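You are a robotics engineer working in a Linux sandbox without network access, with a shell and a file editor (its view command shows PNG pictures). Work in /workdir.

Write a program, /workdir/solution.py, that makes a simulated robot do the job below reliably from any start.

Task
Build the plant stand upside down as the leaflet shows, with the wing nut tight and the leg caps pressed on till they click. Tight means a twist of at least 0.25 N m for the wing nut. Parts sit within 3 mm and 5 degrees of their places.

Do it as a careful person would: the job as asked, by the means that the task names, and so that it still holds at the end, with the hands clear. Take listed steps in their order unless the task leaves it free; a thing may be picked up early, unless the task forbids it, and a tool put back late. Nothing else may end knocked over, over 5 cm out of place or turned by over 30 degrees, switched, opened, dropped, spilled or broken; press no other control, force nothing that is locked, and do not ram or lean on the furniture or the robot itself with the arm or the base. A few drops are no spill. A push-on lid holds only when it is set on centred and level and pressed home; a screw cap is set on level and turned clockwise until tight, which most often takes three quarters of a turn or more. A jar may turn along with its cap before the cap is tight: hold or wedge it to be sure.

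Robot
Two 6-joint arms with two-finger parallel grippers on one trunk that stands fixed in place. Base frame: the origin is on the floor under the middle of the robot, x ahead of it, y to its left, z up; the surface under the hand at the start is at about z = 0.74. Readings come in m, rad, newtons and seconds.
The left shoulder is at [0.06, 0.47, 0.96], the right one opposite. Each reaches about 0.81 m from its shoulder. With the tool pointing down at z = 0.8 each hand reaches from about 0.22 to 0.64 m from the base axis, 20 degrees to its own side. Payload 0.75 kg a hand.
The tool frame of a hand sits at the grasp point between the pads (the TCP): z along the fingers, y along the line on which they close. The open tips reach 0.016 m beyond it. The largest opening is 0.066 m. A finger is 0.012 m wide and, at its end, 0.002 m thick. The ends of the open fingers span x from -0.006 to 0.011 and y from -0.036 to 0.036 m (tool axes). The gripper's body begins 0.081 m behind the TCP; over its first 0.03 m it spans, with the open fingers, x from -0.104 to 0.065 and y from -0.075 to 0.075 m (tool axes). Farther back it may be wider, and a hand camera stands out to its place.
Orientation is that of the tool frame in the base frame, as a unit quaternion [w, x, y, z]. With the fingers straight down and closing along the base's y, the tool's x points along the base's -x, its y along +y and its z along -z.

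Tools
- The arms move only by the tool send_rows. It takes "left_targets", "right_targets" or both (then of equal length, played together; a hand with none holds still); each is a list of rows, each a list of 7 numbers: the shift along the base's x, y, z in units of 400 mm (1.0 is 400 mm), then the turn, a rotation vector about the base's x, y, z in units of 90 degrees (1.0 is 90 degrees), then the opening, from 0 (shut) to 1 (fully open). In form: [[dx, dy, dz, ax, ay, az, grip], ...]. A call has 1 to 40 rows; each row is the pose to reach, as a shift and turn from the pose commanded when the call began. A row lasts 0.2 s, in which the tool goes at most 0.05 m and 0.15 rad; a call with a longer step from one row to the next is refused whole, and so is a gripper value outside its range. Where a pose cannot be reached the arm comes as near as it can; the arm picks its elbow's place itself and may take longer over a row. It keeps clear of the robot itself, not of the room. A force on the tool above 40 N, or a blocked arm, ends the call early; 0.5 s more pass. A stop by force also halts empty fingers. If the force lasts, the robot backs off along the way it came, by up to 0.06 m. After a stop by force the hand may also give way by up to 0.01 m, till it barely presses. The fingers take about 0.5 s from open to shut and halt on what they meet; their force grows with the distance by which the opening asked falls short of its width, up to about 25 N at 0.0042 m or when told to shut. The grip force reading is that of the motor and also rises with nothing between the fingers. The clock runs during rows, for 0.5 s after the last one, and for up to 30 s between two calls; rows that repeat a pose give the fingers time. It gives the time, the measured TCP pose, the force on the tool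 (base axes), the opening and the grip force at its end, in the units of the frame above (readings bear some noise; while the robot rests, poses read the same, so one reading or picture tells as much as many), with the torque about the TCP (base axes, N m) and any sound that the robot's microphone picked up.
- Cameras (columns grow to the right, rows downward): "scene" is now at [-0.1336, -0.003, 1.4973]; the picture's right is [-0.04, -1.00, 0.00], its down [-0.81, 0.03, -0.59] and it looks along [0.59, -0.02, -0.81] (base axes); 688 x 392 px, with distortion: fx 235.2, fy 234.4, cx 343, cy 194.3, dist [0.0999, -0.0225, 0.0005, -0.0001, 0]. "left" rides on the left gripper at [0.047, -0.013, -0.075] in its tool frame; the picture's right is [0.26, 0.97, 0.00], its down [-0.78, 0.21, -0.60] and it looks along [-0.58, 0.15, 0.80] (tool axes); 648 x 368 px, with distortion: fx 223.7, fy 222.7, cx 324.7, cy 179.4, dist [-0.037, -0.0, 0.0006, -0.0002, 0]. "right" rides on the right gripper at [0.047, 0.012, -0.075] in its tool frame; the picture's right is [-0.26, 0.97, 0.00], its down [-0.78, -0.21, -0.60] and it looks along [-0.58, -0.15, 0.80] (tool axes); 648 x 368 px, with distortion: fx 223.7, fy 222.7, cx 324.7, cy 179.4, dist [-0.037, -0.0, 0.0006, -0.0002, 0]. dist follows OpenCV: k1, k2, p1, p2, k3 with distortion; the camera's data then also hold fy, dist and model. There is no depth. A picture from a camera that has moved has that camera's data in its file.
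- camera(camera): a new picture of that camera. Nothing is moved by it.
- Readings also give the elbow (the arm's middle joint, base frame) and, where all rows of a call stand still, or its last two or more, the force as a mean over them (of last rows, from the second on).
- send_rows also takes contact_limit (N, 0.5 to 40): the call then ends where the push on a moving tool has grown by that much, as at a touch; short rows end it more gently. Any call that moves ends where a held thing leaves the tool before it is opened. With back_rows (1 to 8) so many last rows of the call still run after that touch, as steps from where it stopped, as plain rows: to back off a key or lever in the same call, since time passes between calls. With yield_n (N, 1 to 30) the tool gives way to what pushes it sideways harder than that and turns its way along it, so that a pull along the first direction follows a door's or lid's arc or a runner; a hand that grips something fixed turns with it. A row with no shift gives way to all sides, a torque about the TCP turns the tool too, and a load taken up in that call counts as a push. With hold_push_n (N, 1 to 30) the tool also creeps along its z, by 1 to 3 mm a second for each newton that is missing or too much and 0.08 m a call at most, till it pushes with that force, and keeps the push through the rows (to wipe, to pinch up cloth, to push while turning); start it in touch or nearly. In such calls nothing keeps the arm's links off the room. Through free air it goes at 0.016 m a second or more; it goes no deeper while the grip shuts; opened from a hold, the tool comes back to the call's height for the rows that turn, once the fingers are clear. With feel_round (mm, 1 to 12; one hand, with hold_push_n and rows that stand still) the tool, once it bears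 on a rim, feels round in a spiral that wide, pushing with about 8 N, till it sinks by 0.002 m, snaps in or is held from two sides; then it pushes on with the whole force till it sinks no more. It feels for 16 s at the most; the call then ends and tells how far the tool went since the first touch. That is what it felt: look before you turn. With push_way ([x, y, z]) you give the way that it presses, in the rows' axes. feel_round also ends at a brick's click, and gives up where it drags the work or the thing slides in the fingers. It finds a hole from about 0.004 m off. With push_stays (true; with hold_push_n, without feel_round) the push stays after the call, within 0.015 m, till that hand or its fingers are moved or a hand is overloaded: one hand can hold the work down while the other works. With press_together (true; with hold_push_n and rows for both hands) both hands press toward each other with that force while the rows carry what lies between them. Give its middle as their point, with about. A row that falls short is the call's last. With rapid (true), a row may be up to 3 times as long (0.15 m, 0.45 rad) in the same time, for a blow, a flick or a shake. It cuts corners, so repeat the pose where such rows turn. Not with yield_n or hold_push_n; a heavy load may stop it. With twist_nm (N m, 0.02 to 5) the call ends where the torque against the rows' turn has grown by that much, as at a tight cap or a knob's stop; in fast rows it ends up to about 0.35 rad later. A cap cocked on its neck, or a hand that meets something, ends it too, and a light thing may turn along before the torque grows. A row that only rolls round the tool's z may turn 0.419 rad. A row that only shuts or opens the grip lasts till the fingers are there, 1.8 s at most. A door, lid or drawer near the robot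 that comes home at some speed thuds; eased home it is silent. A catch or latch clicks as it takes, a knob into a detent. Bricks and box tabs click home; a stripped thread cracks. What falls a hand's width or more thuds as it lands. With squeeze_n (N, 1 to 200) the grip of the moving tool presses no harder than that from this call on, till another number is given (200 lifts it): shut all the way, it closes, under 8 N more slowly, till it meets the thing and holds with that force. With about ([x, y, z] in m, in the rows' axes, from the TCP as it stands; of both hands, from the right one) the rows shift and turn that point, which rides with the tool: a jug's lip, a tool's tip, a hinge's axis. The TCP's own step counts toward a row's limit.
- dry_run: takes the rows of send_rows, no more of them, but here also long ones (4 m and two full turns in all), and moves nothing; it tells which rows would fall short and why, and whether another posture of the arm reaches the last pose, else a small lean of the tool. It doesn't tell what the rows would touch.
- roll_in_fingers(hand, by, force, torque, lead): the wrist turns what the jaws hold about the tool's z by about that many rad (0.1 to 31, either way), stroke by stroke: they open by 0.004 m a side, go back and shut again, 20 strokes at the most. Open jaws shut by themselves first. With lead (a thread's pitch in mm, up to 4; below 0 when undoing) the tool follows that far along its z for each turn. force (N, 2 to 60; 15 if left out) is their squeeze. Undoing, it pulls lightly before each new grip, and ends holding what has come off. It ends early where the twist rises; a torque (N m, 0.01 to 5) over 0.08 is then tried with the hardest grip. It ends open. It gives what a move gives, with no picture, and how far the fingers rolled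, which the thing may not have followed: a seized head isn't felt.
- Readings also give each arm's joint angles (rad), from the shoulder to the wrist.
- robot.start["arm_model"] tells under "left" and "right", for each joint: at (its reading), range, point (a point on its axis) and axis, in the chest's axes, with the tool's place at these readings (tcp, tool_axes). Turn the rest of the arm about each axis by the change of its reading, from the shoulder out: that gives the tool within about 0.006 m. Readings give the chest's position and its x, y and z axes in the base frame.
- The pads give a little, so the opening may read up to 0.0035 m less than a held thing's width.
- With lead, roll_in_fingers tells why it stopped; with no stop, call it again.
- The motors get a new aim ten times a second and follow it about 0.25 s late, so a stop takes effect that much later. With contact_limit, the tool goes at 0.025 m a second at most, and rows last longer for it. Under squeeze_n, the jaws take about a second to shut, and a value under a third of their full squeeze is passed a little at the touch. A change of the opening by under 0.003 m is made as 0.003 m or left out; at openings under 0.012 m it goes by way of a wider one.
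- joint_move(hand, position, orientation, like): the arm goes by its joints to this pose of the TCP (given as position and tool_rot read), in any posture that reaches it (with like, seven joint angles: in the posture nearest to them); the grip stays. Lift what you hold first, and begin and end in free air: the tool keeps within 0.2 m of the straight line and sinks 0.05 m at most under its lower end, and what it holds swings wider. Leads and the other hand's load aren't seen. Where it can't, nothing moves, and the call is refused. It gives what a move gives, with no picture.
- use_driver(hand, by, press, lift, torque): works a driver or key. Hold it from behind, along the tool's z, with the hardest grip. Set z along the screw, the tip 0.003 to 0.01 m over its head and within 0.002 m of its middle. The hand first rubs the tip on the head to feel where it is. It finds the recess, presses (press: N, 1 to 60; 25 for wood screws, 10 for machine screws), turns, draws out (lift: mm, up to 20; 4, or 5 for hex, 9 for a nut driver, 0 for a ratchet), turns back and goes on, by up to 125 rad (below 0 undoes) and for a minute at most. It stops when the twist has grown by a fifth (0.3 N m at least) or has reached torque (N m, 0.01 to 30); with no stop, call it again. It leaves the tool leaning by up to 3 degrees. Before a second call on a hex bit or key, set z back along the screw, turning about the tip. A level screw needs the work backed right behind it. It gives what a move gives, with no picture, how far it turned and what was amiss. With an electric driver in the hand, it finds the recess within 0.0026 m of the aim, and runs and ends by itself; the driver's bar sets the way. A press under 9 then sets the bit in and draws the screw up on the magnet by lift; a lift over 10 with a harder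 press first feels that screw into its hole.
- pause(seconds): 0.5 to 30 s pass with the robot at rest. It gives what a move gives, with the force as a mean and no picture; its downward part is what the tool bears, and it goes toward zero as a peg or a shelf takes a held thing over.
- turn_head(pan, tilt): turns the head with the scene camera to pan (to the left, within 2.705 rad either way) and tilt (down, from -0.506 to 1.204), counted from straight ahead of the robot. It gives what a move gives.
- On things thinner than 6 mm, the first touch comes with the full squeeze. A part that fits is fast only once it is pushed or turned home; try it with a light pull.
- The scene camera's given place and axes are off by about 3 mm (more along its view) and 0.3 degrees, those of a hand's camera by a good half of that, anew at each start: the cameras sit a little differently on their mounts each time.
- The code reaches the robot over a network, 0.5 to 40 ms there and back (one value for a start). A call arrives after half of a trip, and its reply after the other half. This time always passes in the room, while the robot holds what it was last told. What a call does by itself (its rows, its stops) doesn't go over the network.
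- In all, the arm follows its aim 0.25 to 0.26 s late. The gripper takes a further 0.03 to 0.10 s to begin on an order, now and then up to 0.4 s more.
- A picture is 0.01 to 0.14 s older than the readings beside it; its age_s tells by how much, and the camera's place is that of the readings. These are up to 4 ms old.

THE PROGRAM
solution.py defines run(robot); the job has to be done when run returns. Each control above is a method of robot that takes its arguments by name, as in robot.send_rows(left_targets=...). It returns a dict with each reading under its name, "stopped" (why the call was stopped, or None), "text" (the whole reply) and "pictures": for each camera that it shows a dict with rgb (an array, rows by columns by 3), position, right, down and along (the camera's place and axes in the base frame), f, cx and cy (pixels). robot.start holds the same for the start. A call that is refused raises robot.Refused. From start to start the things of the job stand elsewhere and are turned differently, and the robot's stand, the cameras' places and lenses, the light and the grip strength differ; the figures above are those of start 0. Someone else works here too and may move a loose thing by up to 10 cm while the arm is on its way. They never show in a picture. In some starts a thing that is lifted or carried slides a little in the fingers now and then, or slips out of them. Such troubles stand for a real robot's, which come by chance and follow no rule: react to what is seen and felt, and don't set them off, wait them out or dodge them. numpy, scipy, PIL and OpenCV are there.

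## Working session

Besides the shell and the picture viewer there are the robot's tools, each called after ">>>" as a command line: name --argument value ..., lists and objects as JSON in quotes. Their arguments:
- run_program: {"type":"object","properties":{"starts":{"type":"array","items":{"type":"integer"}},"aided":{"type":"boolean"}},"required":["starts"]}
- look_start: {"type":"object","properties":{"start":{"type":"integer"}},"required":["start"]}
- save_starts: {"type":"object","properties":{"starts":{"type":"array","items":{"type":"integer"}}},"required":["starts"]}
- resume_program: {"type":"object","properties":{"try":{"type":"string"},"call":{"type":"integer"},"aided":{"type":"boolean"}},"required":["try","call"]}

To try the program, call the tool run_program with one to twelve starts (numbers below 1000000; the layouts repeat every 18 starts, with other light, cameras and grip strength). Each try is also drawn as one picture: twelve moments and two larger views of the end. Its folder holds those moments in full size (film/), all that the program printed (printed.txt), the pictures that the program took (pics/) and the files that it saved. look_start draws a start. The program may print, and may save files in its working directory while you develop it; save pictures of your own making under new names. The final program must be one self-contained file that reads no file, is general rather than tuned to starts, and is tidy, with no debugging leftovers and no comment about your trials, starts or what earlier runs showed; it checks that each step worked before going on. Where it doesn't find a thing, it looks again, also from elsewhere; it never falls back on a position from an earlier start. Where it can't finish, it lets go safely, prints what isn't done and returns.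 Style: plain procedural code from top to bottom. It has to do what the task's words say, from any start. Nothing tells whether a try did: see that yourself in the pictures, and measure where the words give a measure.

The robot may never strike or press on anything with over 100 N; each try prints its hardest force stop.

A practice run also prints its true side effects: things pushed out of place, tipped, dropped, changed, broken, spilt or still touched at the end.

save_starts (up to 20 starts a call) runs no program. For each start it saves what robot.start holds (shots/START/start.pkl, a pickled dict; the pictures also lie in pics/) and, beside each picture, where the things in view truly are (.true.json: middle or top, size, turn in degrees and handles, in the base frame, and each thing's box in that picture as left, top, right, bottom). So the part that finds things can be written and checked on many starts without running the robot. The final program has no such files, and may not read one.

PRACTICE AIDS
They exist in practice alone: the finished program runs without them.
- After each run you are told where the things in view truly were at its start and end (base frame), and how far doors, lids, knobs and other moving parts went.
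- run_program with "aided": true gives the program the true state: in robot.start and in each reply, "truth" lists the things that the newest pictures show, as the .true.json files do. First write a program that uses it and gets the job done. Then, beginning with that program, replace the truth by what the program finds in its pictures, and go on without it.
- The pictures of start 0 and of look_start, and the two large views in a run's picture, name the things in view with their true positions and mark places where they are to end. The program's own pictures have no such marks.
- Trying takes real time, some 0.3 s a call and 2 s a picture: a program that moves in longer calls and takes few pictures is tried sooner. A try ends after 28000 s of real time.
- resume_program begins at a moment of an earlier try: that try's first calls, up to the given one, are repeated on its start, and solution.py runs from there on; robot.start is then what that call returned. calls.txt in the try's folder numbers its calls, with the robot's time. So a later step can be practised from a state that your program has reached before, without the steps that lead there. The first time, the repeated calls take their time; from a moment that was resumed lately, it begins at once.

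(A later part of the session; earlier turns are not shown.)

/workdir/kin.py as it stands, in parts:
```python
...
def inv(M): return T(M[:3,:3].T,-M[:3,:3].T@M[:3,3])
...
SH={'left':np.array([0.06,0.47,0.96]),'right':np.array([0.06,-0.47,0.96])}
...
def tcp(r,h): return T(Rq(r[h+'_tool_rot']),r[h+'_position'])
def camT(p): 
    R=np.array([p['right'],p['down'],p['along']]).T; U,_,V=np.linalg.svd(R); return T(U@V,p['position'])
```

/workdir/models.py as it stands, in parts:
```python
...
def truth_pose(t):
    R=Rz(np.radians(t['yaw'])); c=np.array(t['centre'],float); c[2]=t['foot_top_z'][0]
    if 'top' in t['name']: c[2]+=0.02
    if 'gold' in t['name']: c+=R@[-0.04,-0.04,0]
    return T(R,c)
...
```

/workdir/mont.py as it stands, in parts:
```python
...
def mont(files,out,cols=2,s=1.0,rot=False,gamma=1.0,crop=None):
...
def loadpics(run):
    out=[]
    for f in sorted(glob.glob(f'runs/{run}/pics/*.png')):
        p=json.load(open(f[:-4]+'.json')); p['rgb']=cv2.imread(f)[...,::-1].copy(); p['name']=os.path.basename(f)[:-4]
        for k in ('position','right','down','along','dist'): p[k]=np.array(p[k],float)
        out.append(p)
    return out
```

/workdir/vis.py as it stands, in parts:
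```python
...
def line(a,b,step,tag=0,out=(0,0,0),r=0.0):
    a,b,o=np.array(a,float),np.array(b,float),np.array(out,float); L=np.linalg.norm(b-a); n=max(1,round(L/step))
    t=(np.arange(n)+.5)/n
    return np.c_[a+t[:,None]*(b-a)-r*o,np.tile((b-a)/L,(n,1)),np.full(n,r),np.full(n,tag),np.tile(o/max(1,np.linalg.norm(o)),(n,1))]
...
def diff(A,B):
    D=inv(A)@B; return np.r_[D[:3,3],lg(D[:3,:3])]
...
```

```bash
cd /workdir && cat vis.py && cat models.py
```

```text
import cv2
from kin import *
def xf(M,P): return P@M[:3,:3].T+M[:3,3]
def twist(M,x):
    return M@T(rv(x[3:]),x[:3])
def project(v,P):
    z=np.maximum(P[...,2],1e-3); x=P[...,0]/z; y=P[...,1]/z
    k1,k2,p1,p2=v['dist'][:4]; r2=np.minimum(x*x+y*y,3.5); g=1+k1*r2+k2*r2*r2
    return np.stack([v['f']*(x*g+2*p1*x*y+p2*(r2+2*x*x))+v['cx'],v['fy']*(y*g+p1*(r2+2*y*y)+2*p2*x*y)+v['cy']],-1)
def rays(v,uv):
    K=np.array([[v['f'],0,v['cx']],[0,v['fy'],v['cy']],[0,0,1]])
    n=cv2.undistortPoints(np.asarray(uv,float).reshape(-1,1,2),K,np.asarray(v['dist'],float)).reshape(-1,2)
    return np.c_[n,np.ones(len(n))]
def prism(poly,z0,z1):
    poly=np.array(poly,float); e=np.roll(poly,-1,0)-poly; n=np.c_[e[:,1],-e[:,0]]; n/=np.linalg.norm(n,axis=1)[:,None]
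    return np.vstack([np.c_[n,np.zeros(len(n)),(n*poly).sum(1)],[0,0,1,z1],[0,0,-1,-z0]])
def rect(x0,x1,y0,y1): return [(x0,y0),(x1,y0),(x1,y1),(x0,y1)]
def ngon(x,y,r,n=16): a=np.arange(n)*2*np.pi/n; return np.c_[x+r*np.cos(a),y+r*np.sin(a)]
def line(a,b,step,tag=0,out=(0,0,0),r=0.0):
    a,b,o=np.array(a,float),np.array(b,float),np.array(out,float); L=np.linalg.norm(b-a); n=max(1,round(L/step))
    t=(np.arange(n)+.5)/n
    return np.c_[a+t[:,None]*(b-a)-r*o,np.tile((b-a)/L,(n,1)),np.full(n,r),np.full(n,tag),np.tile(o/max(1,np.linalg.norm(o)),(n,1))]
def ring(x,y,z,r,n,tag=0):
    a=(np.arange(n)+.5)*2*np.pi/n
    return np.c_[x+r*np.cos(a),y+r*np.sin(a),np.full(n,z),-np.sin(a),np.cos(a),np.zeros(n),np.zeros(n),np.full(n,tag),np.zeros((n,3))]
def rod(x,y,z0,z1,r,step,tag=0,r1=None):
    e=line((x,y,z0),(x,y,z1),step,tag); e[:,6]=np.interp(e[:,2],[z0,z1],[r,r if r1 is None else r1]); f=e.copy(); f[:,6]*=-1
    return np.vstack([e,f])
def edge_points(E,eye):
    side=np.cross(E[:,3:6],eye-E[:,:3]); side/=np.linalg.norm(side,axis=1)[:,None]+1e-12
    o=E[:,8:11]; across=(side*o).sum(1); bevel=np.abs(o).sum(1)>0
    way=np.where((np.abs(across)<0.707)[:,None],o,side*np.sign(across)[:,None])
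    return E[:,:3]+np.where(bevel[:,None],way,side)*E[:,6:7]
def hidden(P,eye,solids,shrink=0.0006):
    out=np.zeros(len(P),bool); D=eye-P
    for S in solids:
        num=S[:,3]-shrink-P@S[:,:3].T; den=D@S[:,:3].T
        den=np.where(np.abs(den)<1e-12,1e-12,den); t=num/den
        lo=np.where(den<0,t,0).max(1); hi=np.where(den>0,t,1).min(1)
        out|=np.maximum(lo,0)<np.minimum(hi,1)
    return out
def view(p):
    v=dict(p); rgb=p['rgb'].astype(np.float32)
    lin=cv2.GaussianBlur(rgb,(0,0),0.6)
    v['img']=lin; v['T']=camT(p); v['blind']=np.zeros(rgb.shape[:2],bool)
    return v
def sample(img,uv):
    s=uv.shape[:-1]; m=uv.reshape(-1,2).astype(np.float32); n=len(m); pad=-n%256
    m=np.vstack([m,np.zeros((pad,2),np.float32)]).reshape(-1,256,2)
    o=cv2.remap(img,m,None,cv2.INTER_LINEAR,borderMode=cv2.BORDER_REPLICATE)
    return o.reshape((n+pad,)+img.shape[2:])[:n].reshape(s+img.shape[2:])
def visible(v,model,M,others=()):
    eye=inv(M)[:3,3]; E=model['edges']; P=edge_points(E,eye)
    Pc=xf(M,P); uv=project(v,Pc); H,W=v['blind'].shape
    ok=(Pc[:,2]>0.02)&(uv[:,0]>2)&(uv[:,0]<W-3)&(uv[:,1]>2)&(uv[:,1]<H-3)
    i=np.flatnonzero(ok); i=i[~v['blind'][uv[i,1].astype(int),uv[i,0].astype(int)]]
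    i=i[~hidden(P[i],eye,model['solids'])]
    for m,O in others:
        Oi=inv(O); i=i[~hidden(xf(Oi,Pc[i]),Oi[:3,3],m['solids'],-0.001)]
    t=project(v,xf(M,P[i]+1e-4*E[i,3:6]))-uv[i]; L=np.linalg.norm(t,axis=1); t/=L[:,None]+1e-12
    k=L>0.25*1e-4*v['f']/Pc[i,2]
    return i[k],P[i][k],uv[i][k],np.c_[-t[k,1],t[k,0]]
def profile(v,uv,nrm,R):
    s=np.arange(-2*R-2,2*R+3)*0.5; tan=np.c_[nrm[:,1],-nrm[:,0]]
    pts=uv[:,None,None]+s[None,:,None,None]*nrm[:,None,None]+np.array([-1,0,1.])[None,None,:,None]*tan[:,None,None]
    I=sample(v['img'],pts).mean(2)
    d=I[:,2:]-I[:,:-2]; lum=d.mean(2); chroma=d-lum[...,None]
    g=np.sqrt(lum**2+3*(chroma**2).sum(2))
    level=I.mean(2); 
    return s[1:-1],g/(level.mean(1)[:,None]*0.5+20)
def peaks(s,g,floor=0.04):
    a,b,c=g[:,:-2],g[:,1:-1],g[:,2:]
    is_peak=(b>a)&(b>=c)&(b>floor)
    off=s[1:-1]+0.25*(a-c)/np.minimum(a-2*b+c,-1e-9)
    return np.where(is_peak,off,0),np.where(is_peak,b,0)
def match(v,uv,nrm,R,sig):
    off,st=peaks(*profile(v,uv,nrm,R))
    sc=np.minimum(st,0.6)*np.exp(-0.5*(off/sig)**2); j=sc.argmax(1); k=np.arange(len(j))
    return off[k,j],st[k,j]
def jacobian(v,M,P,nrm):
    Pc=xf(M,P); uv=project(v,Pc)
    G=np.stack([((project(v,Pc+1e-5*M[:3,k])-uv)*nrm).sum(1)/1e-5 for k in range(3)],1)
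    return np.c_[G,np.cross(P,G)]
def diff(A,B):
    D=inv(A)@B; return np.r_[D[:3,3],lg(D[:3,:3])]
def refine(v,model,M,prior=None,info=None,others=(),scales=(6,4,2.5,1.5,1,1)):
    prior=M if prior is None else prior
    if info is None: info=np.diag([1/0.02**2]*3+[1/0.1**2]*3)
    for sig in scales:
        i,P,uv,nrm=visible(v,model,M,others)
        if len(i)<6: return M,dict(n=0,good=0,rms=9,H=info*0,i=i,uv=uv,nrm=nrm,off=np.zeros(len(i)),w=np.zeros(len(i)),P=P)
        off,st=match(v,uv,nrm,int(2*sig+1),sig); J=jacobian(v,M,P,nrm)
        w0=np.minimum(st/0.2,1); e=diff(prior,M); x=np.zeros(6)
        for c in (sig*2,sig,sig*.6,sig*.6):
            r=off-J@x; w=w0/(1+(r/c)**2)**2/(0.5*max(1,sig/2))**2
            H=J.T@(J*w[:,None]); x=np.linalg.solve(H+info,J.T@(w*off)-info@e)
        M=twist(M,x)
    r=off-J@x; good=(np.abs(r)<1)&(st>0.06)
    return M,dict(n=len(i),good=good.mean(),rms=np.sqrt(np.mean(r[good]**2)) if good.any() else 9,H=H,i=i,uv=uv+nrm*(J@x)[:,None],nrm=nrm,off=r,w=w,P=P)
def edge_maps(v,blur):
    key=('maps',blur)
    if key not in v:
        I=v['img']; lum=I.mean(2); F=np.dstack([lum,(I-lum[...,None])*1.73])
        gx=cv2.Sobel(F,cv2.CV_32F,1,0)/8; gy=cv2.Sobel(F,cv2.CV_32F,0,1)/8
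        a,b,c=(gx*gx).sum(2),(gx*gy).sum(2),(gy*gy).sum(2)
        ang=0.5*np.arctan2(2*b,a-c); mag=np.sqrt(a+c)/(cv2.GaussianBlur(lum,(0,0),2)*0.5+20)
        mag=np.clip((mag-0.03)/0.2,0,1)
        maps=[cv2.GaussianBlur((mag*np.cos(ang-k*np.pi/8)**8).astype(np.float32),(0,0),blur)*blur for k in range(8)]
        maps=np.array([m-cv2.GaussianBlur(m,(0,0),3*blur+3)*0.7 for m in maps]); maps[:,v['blind']]=0; maps[:,[0,-1],:]=0; maps[:,:,[0,-1]]=0
        v[key]=maps
    return v[key]
def search(v,model,C,O,span,step,yaws,blur=2,others=(),keep=4):
    maps=edge_maps(v,blur); Ci=inv(C); g=np.arange(-round(span/step),round(span/step)+1)*step
    shift=np.array([(a,b,0) for a in g for b in g]); H,W=maps.shape[1:]; out=[]
    for yaw in yaws:
        A=T(Rz(yaw)@O[:3,:3],O[:3,3]); M=Ci@A
        eye=inv(M)[:3,3]; E=model['edges'][::max(1,len(model['edges'])//250)]; P=edge_points(E,eye)
        k=~hidden(P,eye,model['solids']); Pc=xf(M,P[k])
        t=project(v,xf(M,P[k]+1e-4*E[k,3:6]))-project(v,Pc)
        b=np.round(np.arctan2(t[:,0],-t[:,1])/(np.pi/8)).astype(int)%8
        uv=project(v,Pc[None]+(shift@Ci[:3,:3].T)[:,None])
        sc=maps[b[None],np.clip(np.rint(uv[...,1]),0,H-1).astype(int),np.clip(np.rint(uv[...,0]),0,W-1).astype(int)].mean(1)
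        j=sc.argmax(); A[:3,3]+=shift[j]; out.append((sc[j],A))
    out.sort(key=lambda a:-a[0]); return out[:keep]
def draw(v,fits,s=2,gamma=1):
    im=cv2.resize((255*(v['rgb'][...,::-1]/255.)**gamma).astype(np.uint8),None,fx=s,fy=s,interpolation=cv2.INTER_CUBIC)
    for f in fits:
        for p,o,w in zip(f['uv'],f['off'],f['w']):
            cv2.circle(im,(int((p[0]+.5)*s*16-8),int((p[1]+.5)*s*16-8)),14,(0,255,0) if abs(o)<1 and w>0.3 else (0,0,255),-1,cv2.LINE_AA,4)
    return im
from vis import *
def box_edges(a,z0,z1,step,r,lowstep=None):
    E=[]
    for k in range(4):
        R=Rz(k*np.pi/2)
        E+=[line(R@(a,-a+r,z1),R@(a,a-r,z1),step,1,R@(1,0,1),r),line(R@(a,-a+r,z0),R@(a,a-r,z0),lowstep or step,2,R@(1,0,-1),r),line(R@(a,a,z0+r),R@(a,a,z1-r),step,3,R@(1,1,0),r)]
    return E
def leg_model(a=0.008,h=0.12,L=0.088,rw=0.008,rh=0.015,hx=0.076,hr=0.0028,pl=0.082,ch=0.016,pt=0.002,r=0.001,r2=0.0001):
    st=0.0037; E=[]
    for k in range(4):
        R=Rz(k*np.pi/2)
        E+=[line(R@(a,-a+0.001,h),R@(a,a-0.001,h),0.0028,1,R@(1,0,1),r),line(R@(a,a,0.001 if k==2 else 0.02),R@(a,a,h-0.002),st,2,R@(1,1,0),r)]
    w=rw
    F=np.vstack([line((-a,-w,0),(L,-w,0),st,3,(0,-1,-1),r2),line((0.011,-w,rh),(L,-w,rh),st,4,(0,-1,1),r2),line((0.012,w,rh),(L,w,rh),st,5,(0,1,1),r2),line((L,-w,rh),(L,w,rh),st,6,(1,0,1),r2),line((L,-w,0),(L,w,0),st,7,(1,0,-1),r2),
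           line((L,-w,0),(L,-w,rh),st,8,(1,-1,0),r2),line((L,w,0),(L,w,rh),st,9,(1,1,0),r2),ring(hx,0,rh,hr,8,10),line((pl,0.011,pt),(pl,pl-ch,pt),st,11)])
    E+=[F,F[:,[1,0,2,4,3,5,6,7,9,8,10]],line((pl,pl-ch,pt),(pl-ch,pl,pt),st,12)]
    S=[prism(rect(-a,a,-a,a),0,h),prism(rect(-a,L,-w,w),0,rh),prism(rect(-w,w,-a,L),0,rh),prism([(0,0),(pl,0),(pl,pl-ch),(pl-ch,pl),(0,pl)],0,pt)]
    return dict(edges=np.vstack(E),solids=S)
def top_model(a=0.118,th=0.02,r=0.002,pins=False,pa=0.097,pb=0.021,pr=0.0024,ph=0.012,sr=0.0049,sh=0.028,sr2=0.004,wr=0.011,wh=0.0003):
    E=box_edges(a,-th,0,0.005,r,0.01);S=[prism(rect(-a,a,-a,a),-th,0)]
    if pins:
        for x,y in [(sx*u,sy*w) for u,w in ((pa,pb),(pb,pa)) for sx in (-1,1) for sy in (-1,1)]:
            E+=[rod(x,y,0.001,0.009,pr,0.002,6),ring(x,y,0,pr,4,8)]
        E+=[rod(0,0,0.002,0.026,sr,0.003,4),ring(0,0,wh,wr,20,5),ring(0,0,sh,sr2,10,7)]; S.append(prism(ngon(0,0,sr),0,sh))
    return dict(edges=np.vstack(E),solids=S)
def disc_model(R=0.048,t=0.003,hr=0.0145,h=0.0157,br=0.0055):
    E=[ring(0,0,t,R,72,1),ring(0,0,0,R,36,2),ring(0,0,h,hr,28,3),ring(0,0,t,hr,20,4),rod(0,0,t,h,hr,0.003,5),ring(0,0,h,br,16,6)]
    return dict(edges=np.vstack(E),solids=[prism(ngon(0,0,R,24),0,t),prism(ngon(0,0,hr),0,h)])
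def cap_model(a=0.0115,h=0.0207,r=0.0002):
    return dict(edges=np.vstack(box_edges(a,0,h,0.002,r)),solids=[prism(rect(-a,a,-a,a),0,h)])
def nut_model(r0=0.0104,r1=0.0086,h=0.012,br=0.005,w=0.002,x0=0.0112,z0=0.001,x1=0.0213,z1=0.0112,x2=0.0255,z2=0.0165,x3=0.0238,z3=0.023,x4=0.0205,z4=0.0246,x5=0.0143,z5=0.0235,x6=0.008,z6=0.012):
    E=[ring(0,0,h,r1,24,1),ring(0,0,h,br,16,2),ring(0,0,0,r0,20,3),rod(0,0,0,h,r0,0.002,4,r1)]
    S=[prism(ngon(0,0,r1),0,h),prism(ngon(0,0,r0-0.0007),0,0.004)]
    W=[(x0,z0),(x1,z1),(x2,z2),(x3,z3),(x4,z4),(x5,z5),(x6,z6)]
    for s in (1,-1):
        for (xa,za),(xb,zb),n in zip(W,W[1:],(6,4,3,2,3,6)):
            for y in (-w,w): E.append(line((s*xa,y,za),(s*xb,y,zb),np.hypot(xa-xb,za-zb)/n,5))
        Pm=prism(W,-w,w)[:,[0,2,1,3]]; Pm[:,0]*=s; S.append(Pm)
    return dict(edges=np.vstack(E),solids=S)
def truth_pose(t):
    R=Rz(np.radians(t['yaw'])); c=np.array(t['centre'],float); c[2]=t['foot_top_z'][0]
    if 'top' in t['name']: c[2]+=0.02
    if 'gold' in t['name']: c+=R@[-0.04,-0.04,0]
    return T(R,c)
def bundle(fn,par,free,views,iters=6,sigp=0.002,info=None,verbose=True):
    par=dict(par); p0=dict(par)
    for it in range(iters):
        m=fn(**par); ms=[fn(**{**par,k:par[k]+1e-6}) for k in free]
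        A=np.eye(len(free))/sigp**2; b=np.array([p0[k]-par[k] for k in free])/sigp**2; gs=[]
        for d in views:
            v=d['v']; I=np.diag([1/0.02**2]*3+[1/0.1**2]*3) if info is None else info
            M,f=refine(v,m,d['M'],d.get('prior'),I,scales=(2.5,1.5,1.2) if it<iters//2 else (1.2,1)); d['M']=M; d['f']=f; gs.append((f['good'],f['rms']))
            if f['n']==0: continue
            eye=inv(M)[:3,3]; P=edge_points(m['edges'][f['i']],eye); uv=project(v,xf(M,P))
            Js=np.stack([((project(v,xf(M,edge_points(mm['edges'][f['i']],eye)))-uv)*f['nrm']).sum(1)/1e-6 for mm in ms],1)
            Js[np.abs(Js)>1e5]=0
            Jp=jacobian(v,M,P,f['nrm']); w=f['w']; r=f['off']
            Hpp=Jp.T@(Jp*w[:,None])+I; Hsp=Js.T@(Jp*w[:,None]); K=Hsp@np.linalg.inv(Hpp)
            A+=Js.T@(Js*w[:,None])-K@Hsp.T; b+=Js.T@(w*r)-K@(Jp.T@(w*r))
        x=np.linalg.solve(A,b)
        for k,dx in zip(free,x): par[k]+=dx*1.3
    sd=np.sqrt(np.diag(np.linalg.inv(A)))
    print(np.mean(gs,0).round(3),{k:f'{par[k]*1000:.2f}+-{s*1000:.2f}' for k,s in zip(free,sd)})
    return par
def defaults(fn):
    import inspect
    return {k:p.default for k,p in inspect.signature(fn).parameters.items()}
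```

View /workdir/start0/pics/000_scene.png

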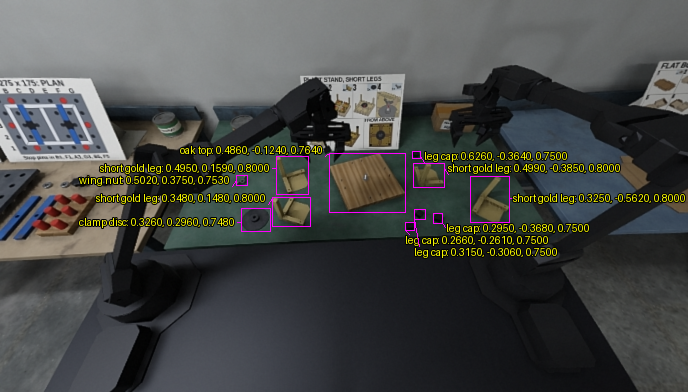

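```bash
cd /workdir && cat mont.py plot.py; cat > lay.py <<'E'
import json,glob,pickle,numpy as np
from models import *
def layout(s):
    out={}
    for c in ('scene','left','right'):
        d=json.load(open(f'shots/{s}/pics/000_{c}.true.json'))
        L=d if isinstance(d,list) else d.get('things',d)
        for t in L:
            out[(t['name'],tuple(np.round(t['centre'],3)))]=t
    return list(out.values())
if __name__=='__main__':
    print(json.dumps(layout(0)[:2]))
    for s in range(18):
        L=layout(s); o=[]
        for key in ('oak top','gold','disc','nut','cap'):
            for t in L:
                if key in t['name']:
                    M=truth_pose(t); o.append(f"{key[:3]}({M[0,3]:.2f},{M[1,3]:.2f},{t['yaw']:.0f})")
        print(s,' '.join(o))
E
python lay.py
```

```text
import cv2,numpy as np,sys
def mont(files,out,cols=2,s=1.0,rot=False,gamma=1.0,crop=None):
    ims=[]
    for f in files:
        i=cv2.imread(f) if isinstance(f,str) else f
        if crop: i=i[crop[1]:crop[3],crop[0]:crop[2]]
        if rot: i=i[::-1,::-1]
        if gamma!=1: i=(255*(i/255.)**gamma).astype(np.uint8)
        if s!=1: i=cv2.resize(i,None,fx=s,fy=s,interpolation=cv2.INTER_CUBIC if s>1 else cv2.INTER_AREA)
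        ims.append(np.ascontiguousarray(i))
    H=max(i.shape[0] for i in ims);W=max(i.shape[1] for i in ims)
    ims=[cv2.copyMakeBorder(i,0,H-i.shape[0],0,W-i.shape[1],cv2.BORDER_CONSTANT) for i in ims]
    while len(ims)%cols: ims.append(ims[0]*0)
    cv2.imwrite(out,np.vstack([np.hstack(ims[i:i+cols]) for i in range(0,len(ims),cols)]))
import json,glob,os
def loadpics(run):
    out=[]
    for f in sorted(glob.glob(f'runs/{run}/pics/*.png')):
        p=json.load(open(f[:-4]+'.json')); p['rgb']=cv2.imread(f)[...,::-1].copy(); p['name']=os.path.basename(f)[:-4]
        for k in ('position','right','down','along','dist'): p[k]=np.array(p[k],float)
        out.append(p)
    return out
import cv2,numpy as np
def scatter(series,xr,yr,title='',W=330,H=280,grid=None):
    im=np.full((H,W,3),255,np.uint8)
    f=lambda x,y:(int((x-xr[0])/(xr[1]-xr[0])*W),int(H-(y-yr[0])/(yr[1]-yr[0])*H))
    g=grid or (10,10)
    for x in np.arange(np.ceil(xr[0]/g[0])*g[0],xr[1],g[0]): cv2.line(im,f(x,yr[0]),f(x,yr[1]),(0,0,0) if abs(x)<1e-9 else (220,220,220))
    for y in np.arange(np.ceil(yr[0]/g[1])*g[1],yr[1],g[1]): cv2.line(im,f(xr[0],y),f(xr[1],y),(0,0,0) if abs(y)<1e-9 else (220,220,220))
    for (xs,ys),c in zip(series,[(255,0,0),(0,0,255),(0,150,0),(0,140,255)]):
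        for x,y in zip(xs,ys): cv2.circle(im,f(x,y),2,c,-1)
    cv2.putText(im,title,(4,14),0,0.5,(0,0,0)); cv2.rectangle(im,(0,0),(W-1,H-1),(0,0,0)); return im
[{"name": "oak top", "centre": [0.486, -0.124, 0.764], "size": [0.236, 0.236, 0.048], "yaw": 17.0, "tilt": 0, "foot_top_z": [0.74, 0.788], "box": [440, -31, 668, 117]}, {"name": "short gold leg", "centre": [0.348, 0.148, 0.8], "size": [0.096, 0.096, 0.12], "yaw": -111.0, "tilt": 0, "foot_top_z": [0.74, 0.86]}]
0 oak(0.49,-0.12,17) gol(0.32,0.20,-111) gol(0.38,-0.56,140) gol(0.46,-0.35,-90) gol(0.52,0.21,-159) dis(0.33,0.30,9) nut(0.50,0.38,-33) cap(0.29,-0.37,-114) cap(0.27,-0.26,-3) cap(0.32,-0.31,44) cap(0.63,-0.36,89)
1 oak(0.47,-0.13,177) gol(0.34,0.12,-83) gol(0.37,-0.35,-109) gol(0.46,-0.55,-116) gol(0.53,0.10,-42) dis(0.53,0.29,69) nut(0.38,0.22,81) cap(0.38,-0.49,-80) cap(0.54,-0.32,-76) cap(0.34,-0.55,-172) cap(0.55,-0.41,-96)
2 oak(0.53,-0.04,-87) gol(0.41,0.18,-40) gol(0.56,-0.38,-84) gol(0.45,-0.19,-86) gol(0.64,0.21,30) dis(0.47,0.40,-49) nut(0.64,0.45,118) cap(0.53,-0.55,26) cap(0.41,-0.39,-124) cap(0.38,-0.24,-146) cap(0.59,-0.20,165)
3 oak(0.48,-0.06,-9) gol(0.42,0.24,-162) gol(0.45,-0.36,91) gol(0.66,-0.39,96) gol(0.49,0.27,-74) dis(0.36,0.33,-5) nut(0.72,0.33,-14) cap(0.55,-0.47,-105) cap(0.57,-0.24,-141) cap(0.39,-0.45,80) cap(0.44,-0.40,-156)
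4 oak(0.47,-0.12,-176) gol(0.48,0.07,69) gol(0.39,-0.48,-146) gol(0.43,-0.40,9) gol(0.55,0.11,-51) dis(0.45,0.30,112) nut(0.60,0.28,-119) cap(0.56,-0.36,-160) cap(0.31,-0.21,-95) cap(0.55,-0.47,-144) cap(0.32,-0.06,-174)
5 oak(0.41,0.07,-90) gol(0.30,0.30,-87) gol(0.29,-0.19,-16) gol(0.53,-0.19,92) gol(0.57,0.27,113) dis(0.36,0.56,-106) nut(0.25,0.46,-98) cap(0.56,-0.33,116) cap(0.37,-0.30,82) cap(0.33,-0.26,-170) cap(0.32,-0.39,27)
6 oak(0.39,0.01,-90) gol(0.23,0.28,-73) gol(0.43,-0.29,-94) gol(0.35,-0.25,86) gol(0.41,0.22,-6) dis(0.25,0.49,127) nut(0.40,0.37,44) cap(0.27,-0.37,103) cap(0.22,0.02,-28) cap(0.46,-0.19,78) cap(0.40,-0.43,-77)
7 oak(0.45,0.05,-35) gol(0.36,0.37,-180) gol(0.49,-0.25,112) gol(0.59,-0.32,-133) gol(0.59,0.40,48) dis(0.37,0.46,174) nut(0.49,0.25,-7) cap(0.53,-0.16,40) cap(0.63,-0.17,24) cap(0.29,-0.49,-129)
8 oak(0.40,0.03,-86) gol(0.36,0.20,33) gol(0.38,-0.17,-101) gol(0.63,-0.25,123) gol(0.52,0.31,-126) dis(0.38,0.47,-121) nut(0.51,0.38,-30) cap(0.30,-0.18,169) cap(0.33,-0.32,-158) cap(0.42,-0.35,67) cap(0.30,-0.46,-63)
9 oak(0.45,-0.10,-94) gol(0.34,0.19,-148) gol(0.32,-0.27,-144) gol(0.57,-0.35,164) gol(0.48,0.08,11) dis(0.34,0.39,-99) nut(0.52,0.23,117) cap(0.40,-0.43,133) cap(0.46,-0.51,82) cap(0.42,-0.37,-78) cap(0.28,-0.48,-58)
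10 oak(0.47,-0.06,77) gol(0.35,0.24,-91) gol(0.41,-0.36,20) gol(0.67,-0.39,-111) gol(0.68,0.30,-127) dis(0.52,0.37,-136) nut(0.55,0.26,-111) cap(0.56,-0.28,70) cap(0.50,-0.48,176) cap(0.62,-0.25,94) cap(0.37,-0.44,-63)
11 oak(0.48,-0.01,-91) gol(0.41,0.22,156) gol(0.34,-0.25,-24) gol(0.41,-0.55,121) gol(0.54,0.30,-171) dis(0.42,0.44,-140) nut(0.63,0.34,-31) cap(0.61,-0.43,177) cap(0.64,-0.24,8) cap(0.40,-0.43,-63) cap(0.30,-0.40,114)
12 oak(0.54,0.08,-100) gol(0.36,0.45,-109) gol(0.46,-0.20,125) gol(0.72,-0.19,171) gol(0.57,0.33,-76) dis(0.46,0.57,-85) nut(0.62,0.43,71) cap(0.48,-0.37,114) cap(0.45,-0.42,95) cap(0.51,-0.25,-79) cap(0.51,-0.29,-74)
13 oak(0.42,0.03,-99) gol(0.31,0.21,3) gol(0.34,-0.16,-148) gol(0.48,-0.31,1) gol(0.47,0.26,2) dis(0.43,0.45,172) nut(0.66,0.33,149) cap(0.42,-0.28,84) cap(0.44,-0.36,120) cap(0.34,-0.38,-123) cap(0.28,-0.44,7)
14 oak(0.50,-0.09,-2) gol(0.31,0.18,-110) gol(0.40,-0.45,106) gol(0.52,-0.34,-20) gol(0.57,0.28,-171) dis(0.33,0.39,58) nut(0.33,0.25,72) cap(0.55,-0.43,-140) cap(0.32,-0.19,-52) cap(0.46,-0.46,22) cap(0.46,-0.36,64)
15 oak(0.46,0.03,-85) gol(0.43,0.31,146) gol(0.50,-0.22,147) gol(0.65,-0.25,98) gol(0.61,0.27,167) dis(0.46,0.50,120) nut(0.63,0.35,-12) cap(0.45,-0.39,121) cap(0.33,-0.13,-9) cap(0.56,-0.43,70) cap(0.55,-0.13,-3)
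16 oak(0.38,0.03,-87) gol(0.55,0.41,-86) gol(0.60,-0.36,86) gol(0.51,-0.24,1) gol(0.40,0.31,-76) dis(0.40,0.44,14) nut(0.30,0.29,48) cap(0.36,-0.47,-112) cap(0.46,-0.35,-23) cap(0.27,-0.20,168) cap(0.60,-0.41,-5)
17 oak(0.41,-0.12,-79) gol(0.38,0.05,27) gol(0.53,-0.53,-3) gol(0.44,-0.54,147) gol(0.61,0.11,122) dis(0.43,0.31,-135) nut(0.66,0.24,-9) cap(0.26,-0.49,14) cap(0.38,-0.34,153) cap(0.41,-0.40,-52) cap(0.59,-0.24,-17)
```

```bash
cd /workdir && cat t9.py; ls v; ls runs; ls runs/005_start5 runs/005_start5/pics | head -70
```

```text
from models import *
from mont import *
from scipy.optimize import least_squares,minimize
np.set_printoptions(precision=4,suppress=True,linewidth=200)
# mean mounts
Xs={h:[] for h in SH}; S=[pickle.load(open(f'shots/{s}/start.pkl','rb')) for s in range(18)]
for d in S:
    for h in SH: Xs[h].append(inv(tcp(d,h))@camT(d['pictures'][h]))
X={h:T(Rot.from_matrix([m[:3,:3] for m in Xs[h]]).mean().as_matrix(),np.mean([m[:3,3] for m in Xs[h]],0)) for h in SH}
for h in SH: print(h,X[h][:3,3],lg(X[h][:3,:3]),np.std([diff(X[h],m) for m in Xs[h]],0))
v=S[0]['pictures']['left']
def tri(a,b):
    r=rays(v,[a,b])@X['left'][:3,:3].T; o=np.array([X['left'][:3,3]]*2); r[0,1]*=-1;o[0,1]*=-1
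    t=np.linalg.lstsq(np.c_[r[0],-r[1]],o[1]-o[0],rcond=None)[0]; return o[0]+t[0]*r[0],o[1]+t[1]*r[1]
print(tri((252.5,109.2),(403.3,146.7)),tri((253.3,126.7),(395,163.3)))
def fingers(ax=0.005,ay=0.0,az=0.012,bx=-0.005,by=0.0,bz=0.012,cx=0.013,cy=0.012,dx=-0.012,dy=0.0,op=0.0659):
    A=np.array([ax,ay,az]);B=np.array([bx,by,bz]);C=np.array([cx,cy,-0.015]);D=np.array([dx,dy,-0.02]);o=np.array([0,op/2,0])
    F=np.vstack([line(A+o,C+o,np.linalg.norm(A-C)/24,1),line(A+o,B+o,np.linalg.norm(A-B)/10,2),line(B+o,D+o,np.linalg.norm(B-D)/24,3)])
    G=F.copy(); G[:,[1,4]]*=-1
    return dict(edges=np.vstack([F,G]),solids=[])
pickle.dump(X,open('X.pkl','wb'))
ims=[]
Q=loadpics('005_start5')[3:]
for i in (36,38,40,41,43,45):
    p=Q[i]; ims.append(p['rgb'][90:230,200:460,::-1])
mont(ims,'v/a.png',3,2.2,gamma=0.5)
a.png
b.png
sc0.png
sc1.png
sc2.png
002_start0
003_start0
004_start6
004_start8
005_start5
006_start3
007_start0
008_start13
008_start8
runs/005_start5:
calls.txt
film
film.png
pics
printed.txt
solution.py

runs/005_start5/pics:
000_left.json
000_left.png
000_right.json
000_right.png
000_scene.json
000_scene.png
012_left.json
012_left.png
018_left.json
018_left.png
024_left.json
024_left.png
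030_left.json
030_left.png
035_left.json
035_left.png
040_left.json
040_left.png
045_left.json
045_left.png
050_left.json
050_left.png
058_left.json
058_left.png
063_left.json
063_left.png
068_left.json
068_left.png
073_left.json
073_left.png
078_left.json
078_left.png
083_left.json
083_left.png
088_left.json
088_left.png
093_left.json
093_left.png
099_left.json
099_left.png
104_left.json
104_left.png
108_left.json
108_left.png
113_left.json
113_left.png
121_right.json
121_right.png
125_right.json
125_right.png
130_right.json
130_right.png
135_right.json
135_right.png
139_right.json
139_right.png
144_right.json
144_right.png
148_right.json
148_right.png
153_right.json
```

```bash
cd /workdir && python - <<'E'
from mont import *
Q=loadpics('005_start5')[3:]
mont([Q[i]['rgb'][...,::-1] for i in (36,38,40,41,3,12,24,32)],'v/a.png',2,1.3,gamma=0.7)
E
```

```text
(no output)
```

View /workdir/v/a.png

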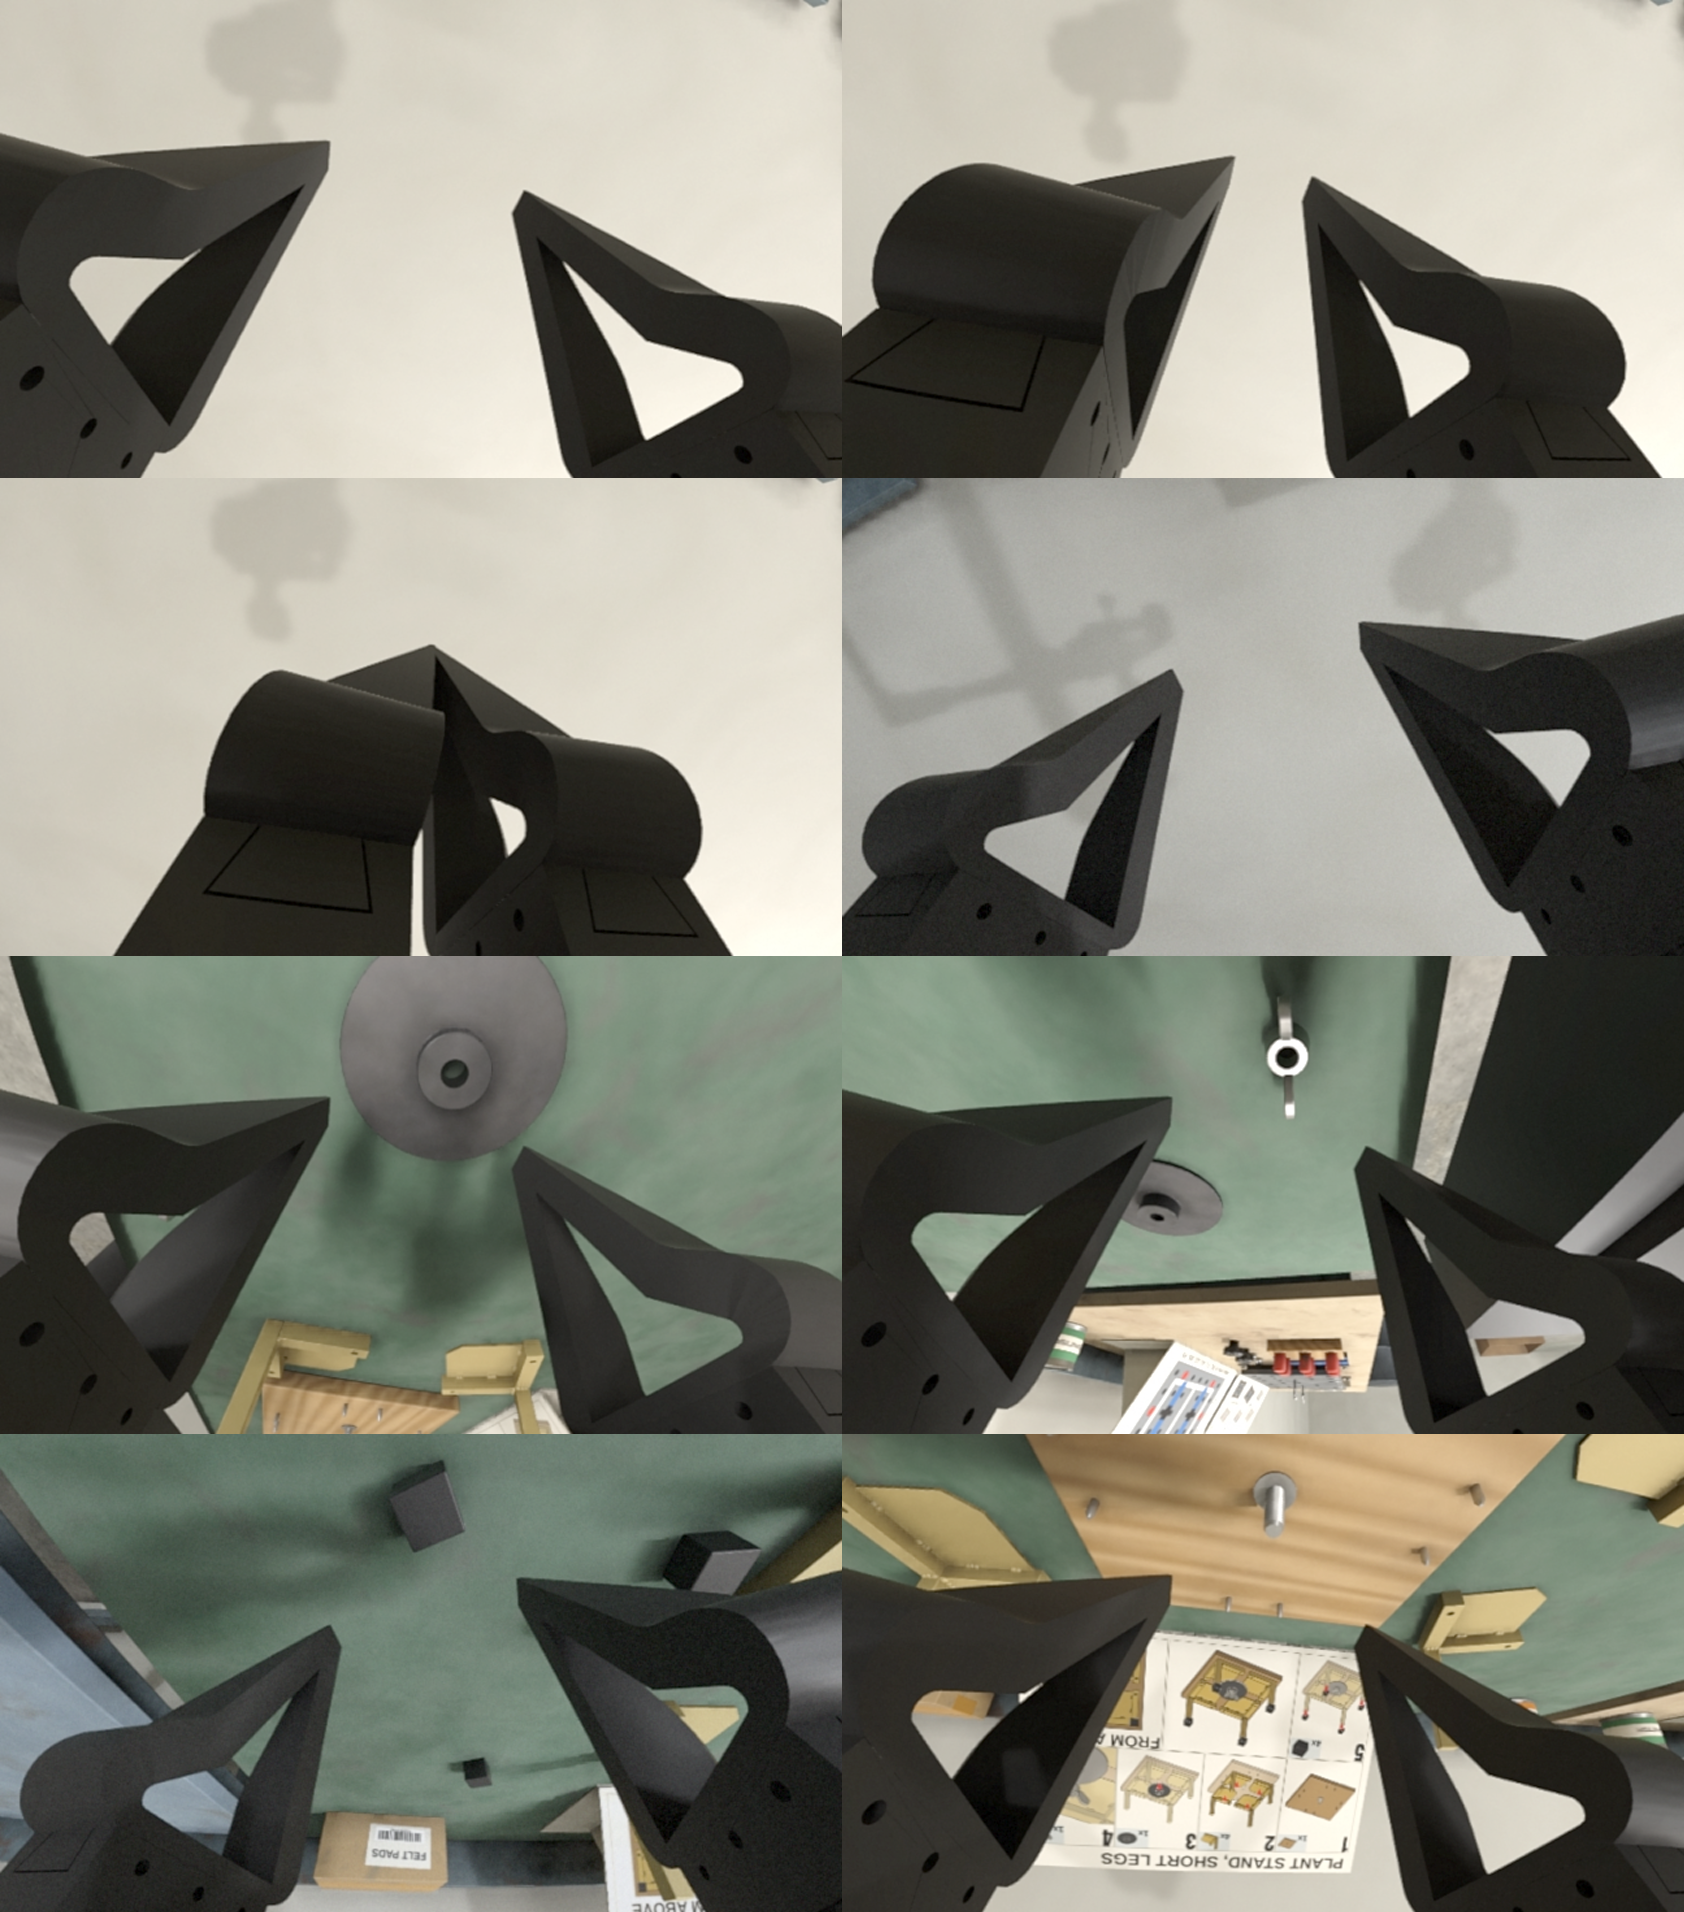

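```bash
cd /workdir && grep -n "" runs/005_start5/calls.txt | tail -22 | cut -c1-200; tail -12 runs/005_start5/printed.txt | cut -c1-200; cat > t10.py <<'E'
from models import *
from mont import *
np.set_printoptions(precision=4,suppress=True,linewidth=200)
X=pickle.load(open('X.pkl','rb'))
S=[pickle.load(open(f'shots/{s}/start.pkl','rb')) for s in range(18)]
for h in SH: print(np.std([diff(X[h],inv(tcp(d,h))@camT(d['pictures'][h])) for d in S],0))
print([round(d['left_opening'],4) for d in S])
ims=[]
Q=loadpics('005_start5')[3:]
for i in (36,37,38,39,40):
    p=Q[i]; im=p['rgb'][...,::-1].copy()
    im=cv2.resize((255*(im/255.)**0.45).astype(np.uint8),None,fx=1.5,fy=1.5)
    for x in range(0,648,50): cv2.line(im,(int(x*1.5),0),(int(x*1.5),8),(0,0,255)); cv2.putText(im,str(x),(int(x*1.5)+2,20),0,0.4,(0,0,255))
    for y in range(0,368,50): cv2.line(im,(0,int(y*1.5)),(8,int(y*1.5)),(0,0,255)); cv2.putText(im,str(y),(10,int(y*1.5)+4),0,0.4,(0,0,255))
    ims.append(im)
mont(ims[:4],'v/a.png',2)
E
python t10.py
```

```text
168:168 295.3 s send_rows
169:169 295.3 s camera
170:170 297.1 s send_rows
171:171 297.1 s camera
172:172 298.6 s send_rows
173:173 298.6 s camera
174:174 300.3 s send_rows
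175:175 300.3 s camera
176:176 304.8 s send_rows
177:177 308.7 s send_rows
178:178 310.2 s send_rows
179:179 310.2 s camera
180:180 312.0 s send_rows
181:181 312.0 s camera
182:182 313.7 s send_rows
183:183 313.7 s camera
184:184 315.4 s send_rows
185:185 315.4 s camera
186:186 317.1 s send_rows
187:187 317.1 s camera
188:188 321.7 s send_rows
189:189 326.2 s send_rows
Traceback (most recent call last):
  File "solution.py", line 111, in run
    x.move('left',T(down(yaw),[0.42,0.02,1.0]),g,hold=3); x.pic('right','other')
    ~~~~~~^^^^^^^^^^^^^^^^^^^^^^^^^^^^^^^^^^^^^^^^^^^^^^
  File "solution.py", line 52, in move
    n=int(max(1,np.ceil(np.linalg.norm(M[:3,3]-M0[:3,3])/step),np.ceil(np.abs(q1-q0).sum()/0.13)))
                                                                              ~~^~~
TypeError: unsupported operand type(s) for -: 'NoneType' and 'float'
[0.001  0.0008 0.0005 0.0012 0.0011 0.0011]
[0.0005 0.0005 0.0004 0.0013 0.0011 0.0011]
[0.0659, 0.066, 0.066, 0.0661, 0.0659, 0.066, 0.066, 0.066, 0.066, 0.066, 0.0659, 0.066, 0.0661, 0.0659, 0.0659, 0.0659, 0.0659, 0.0659]
```

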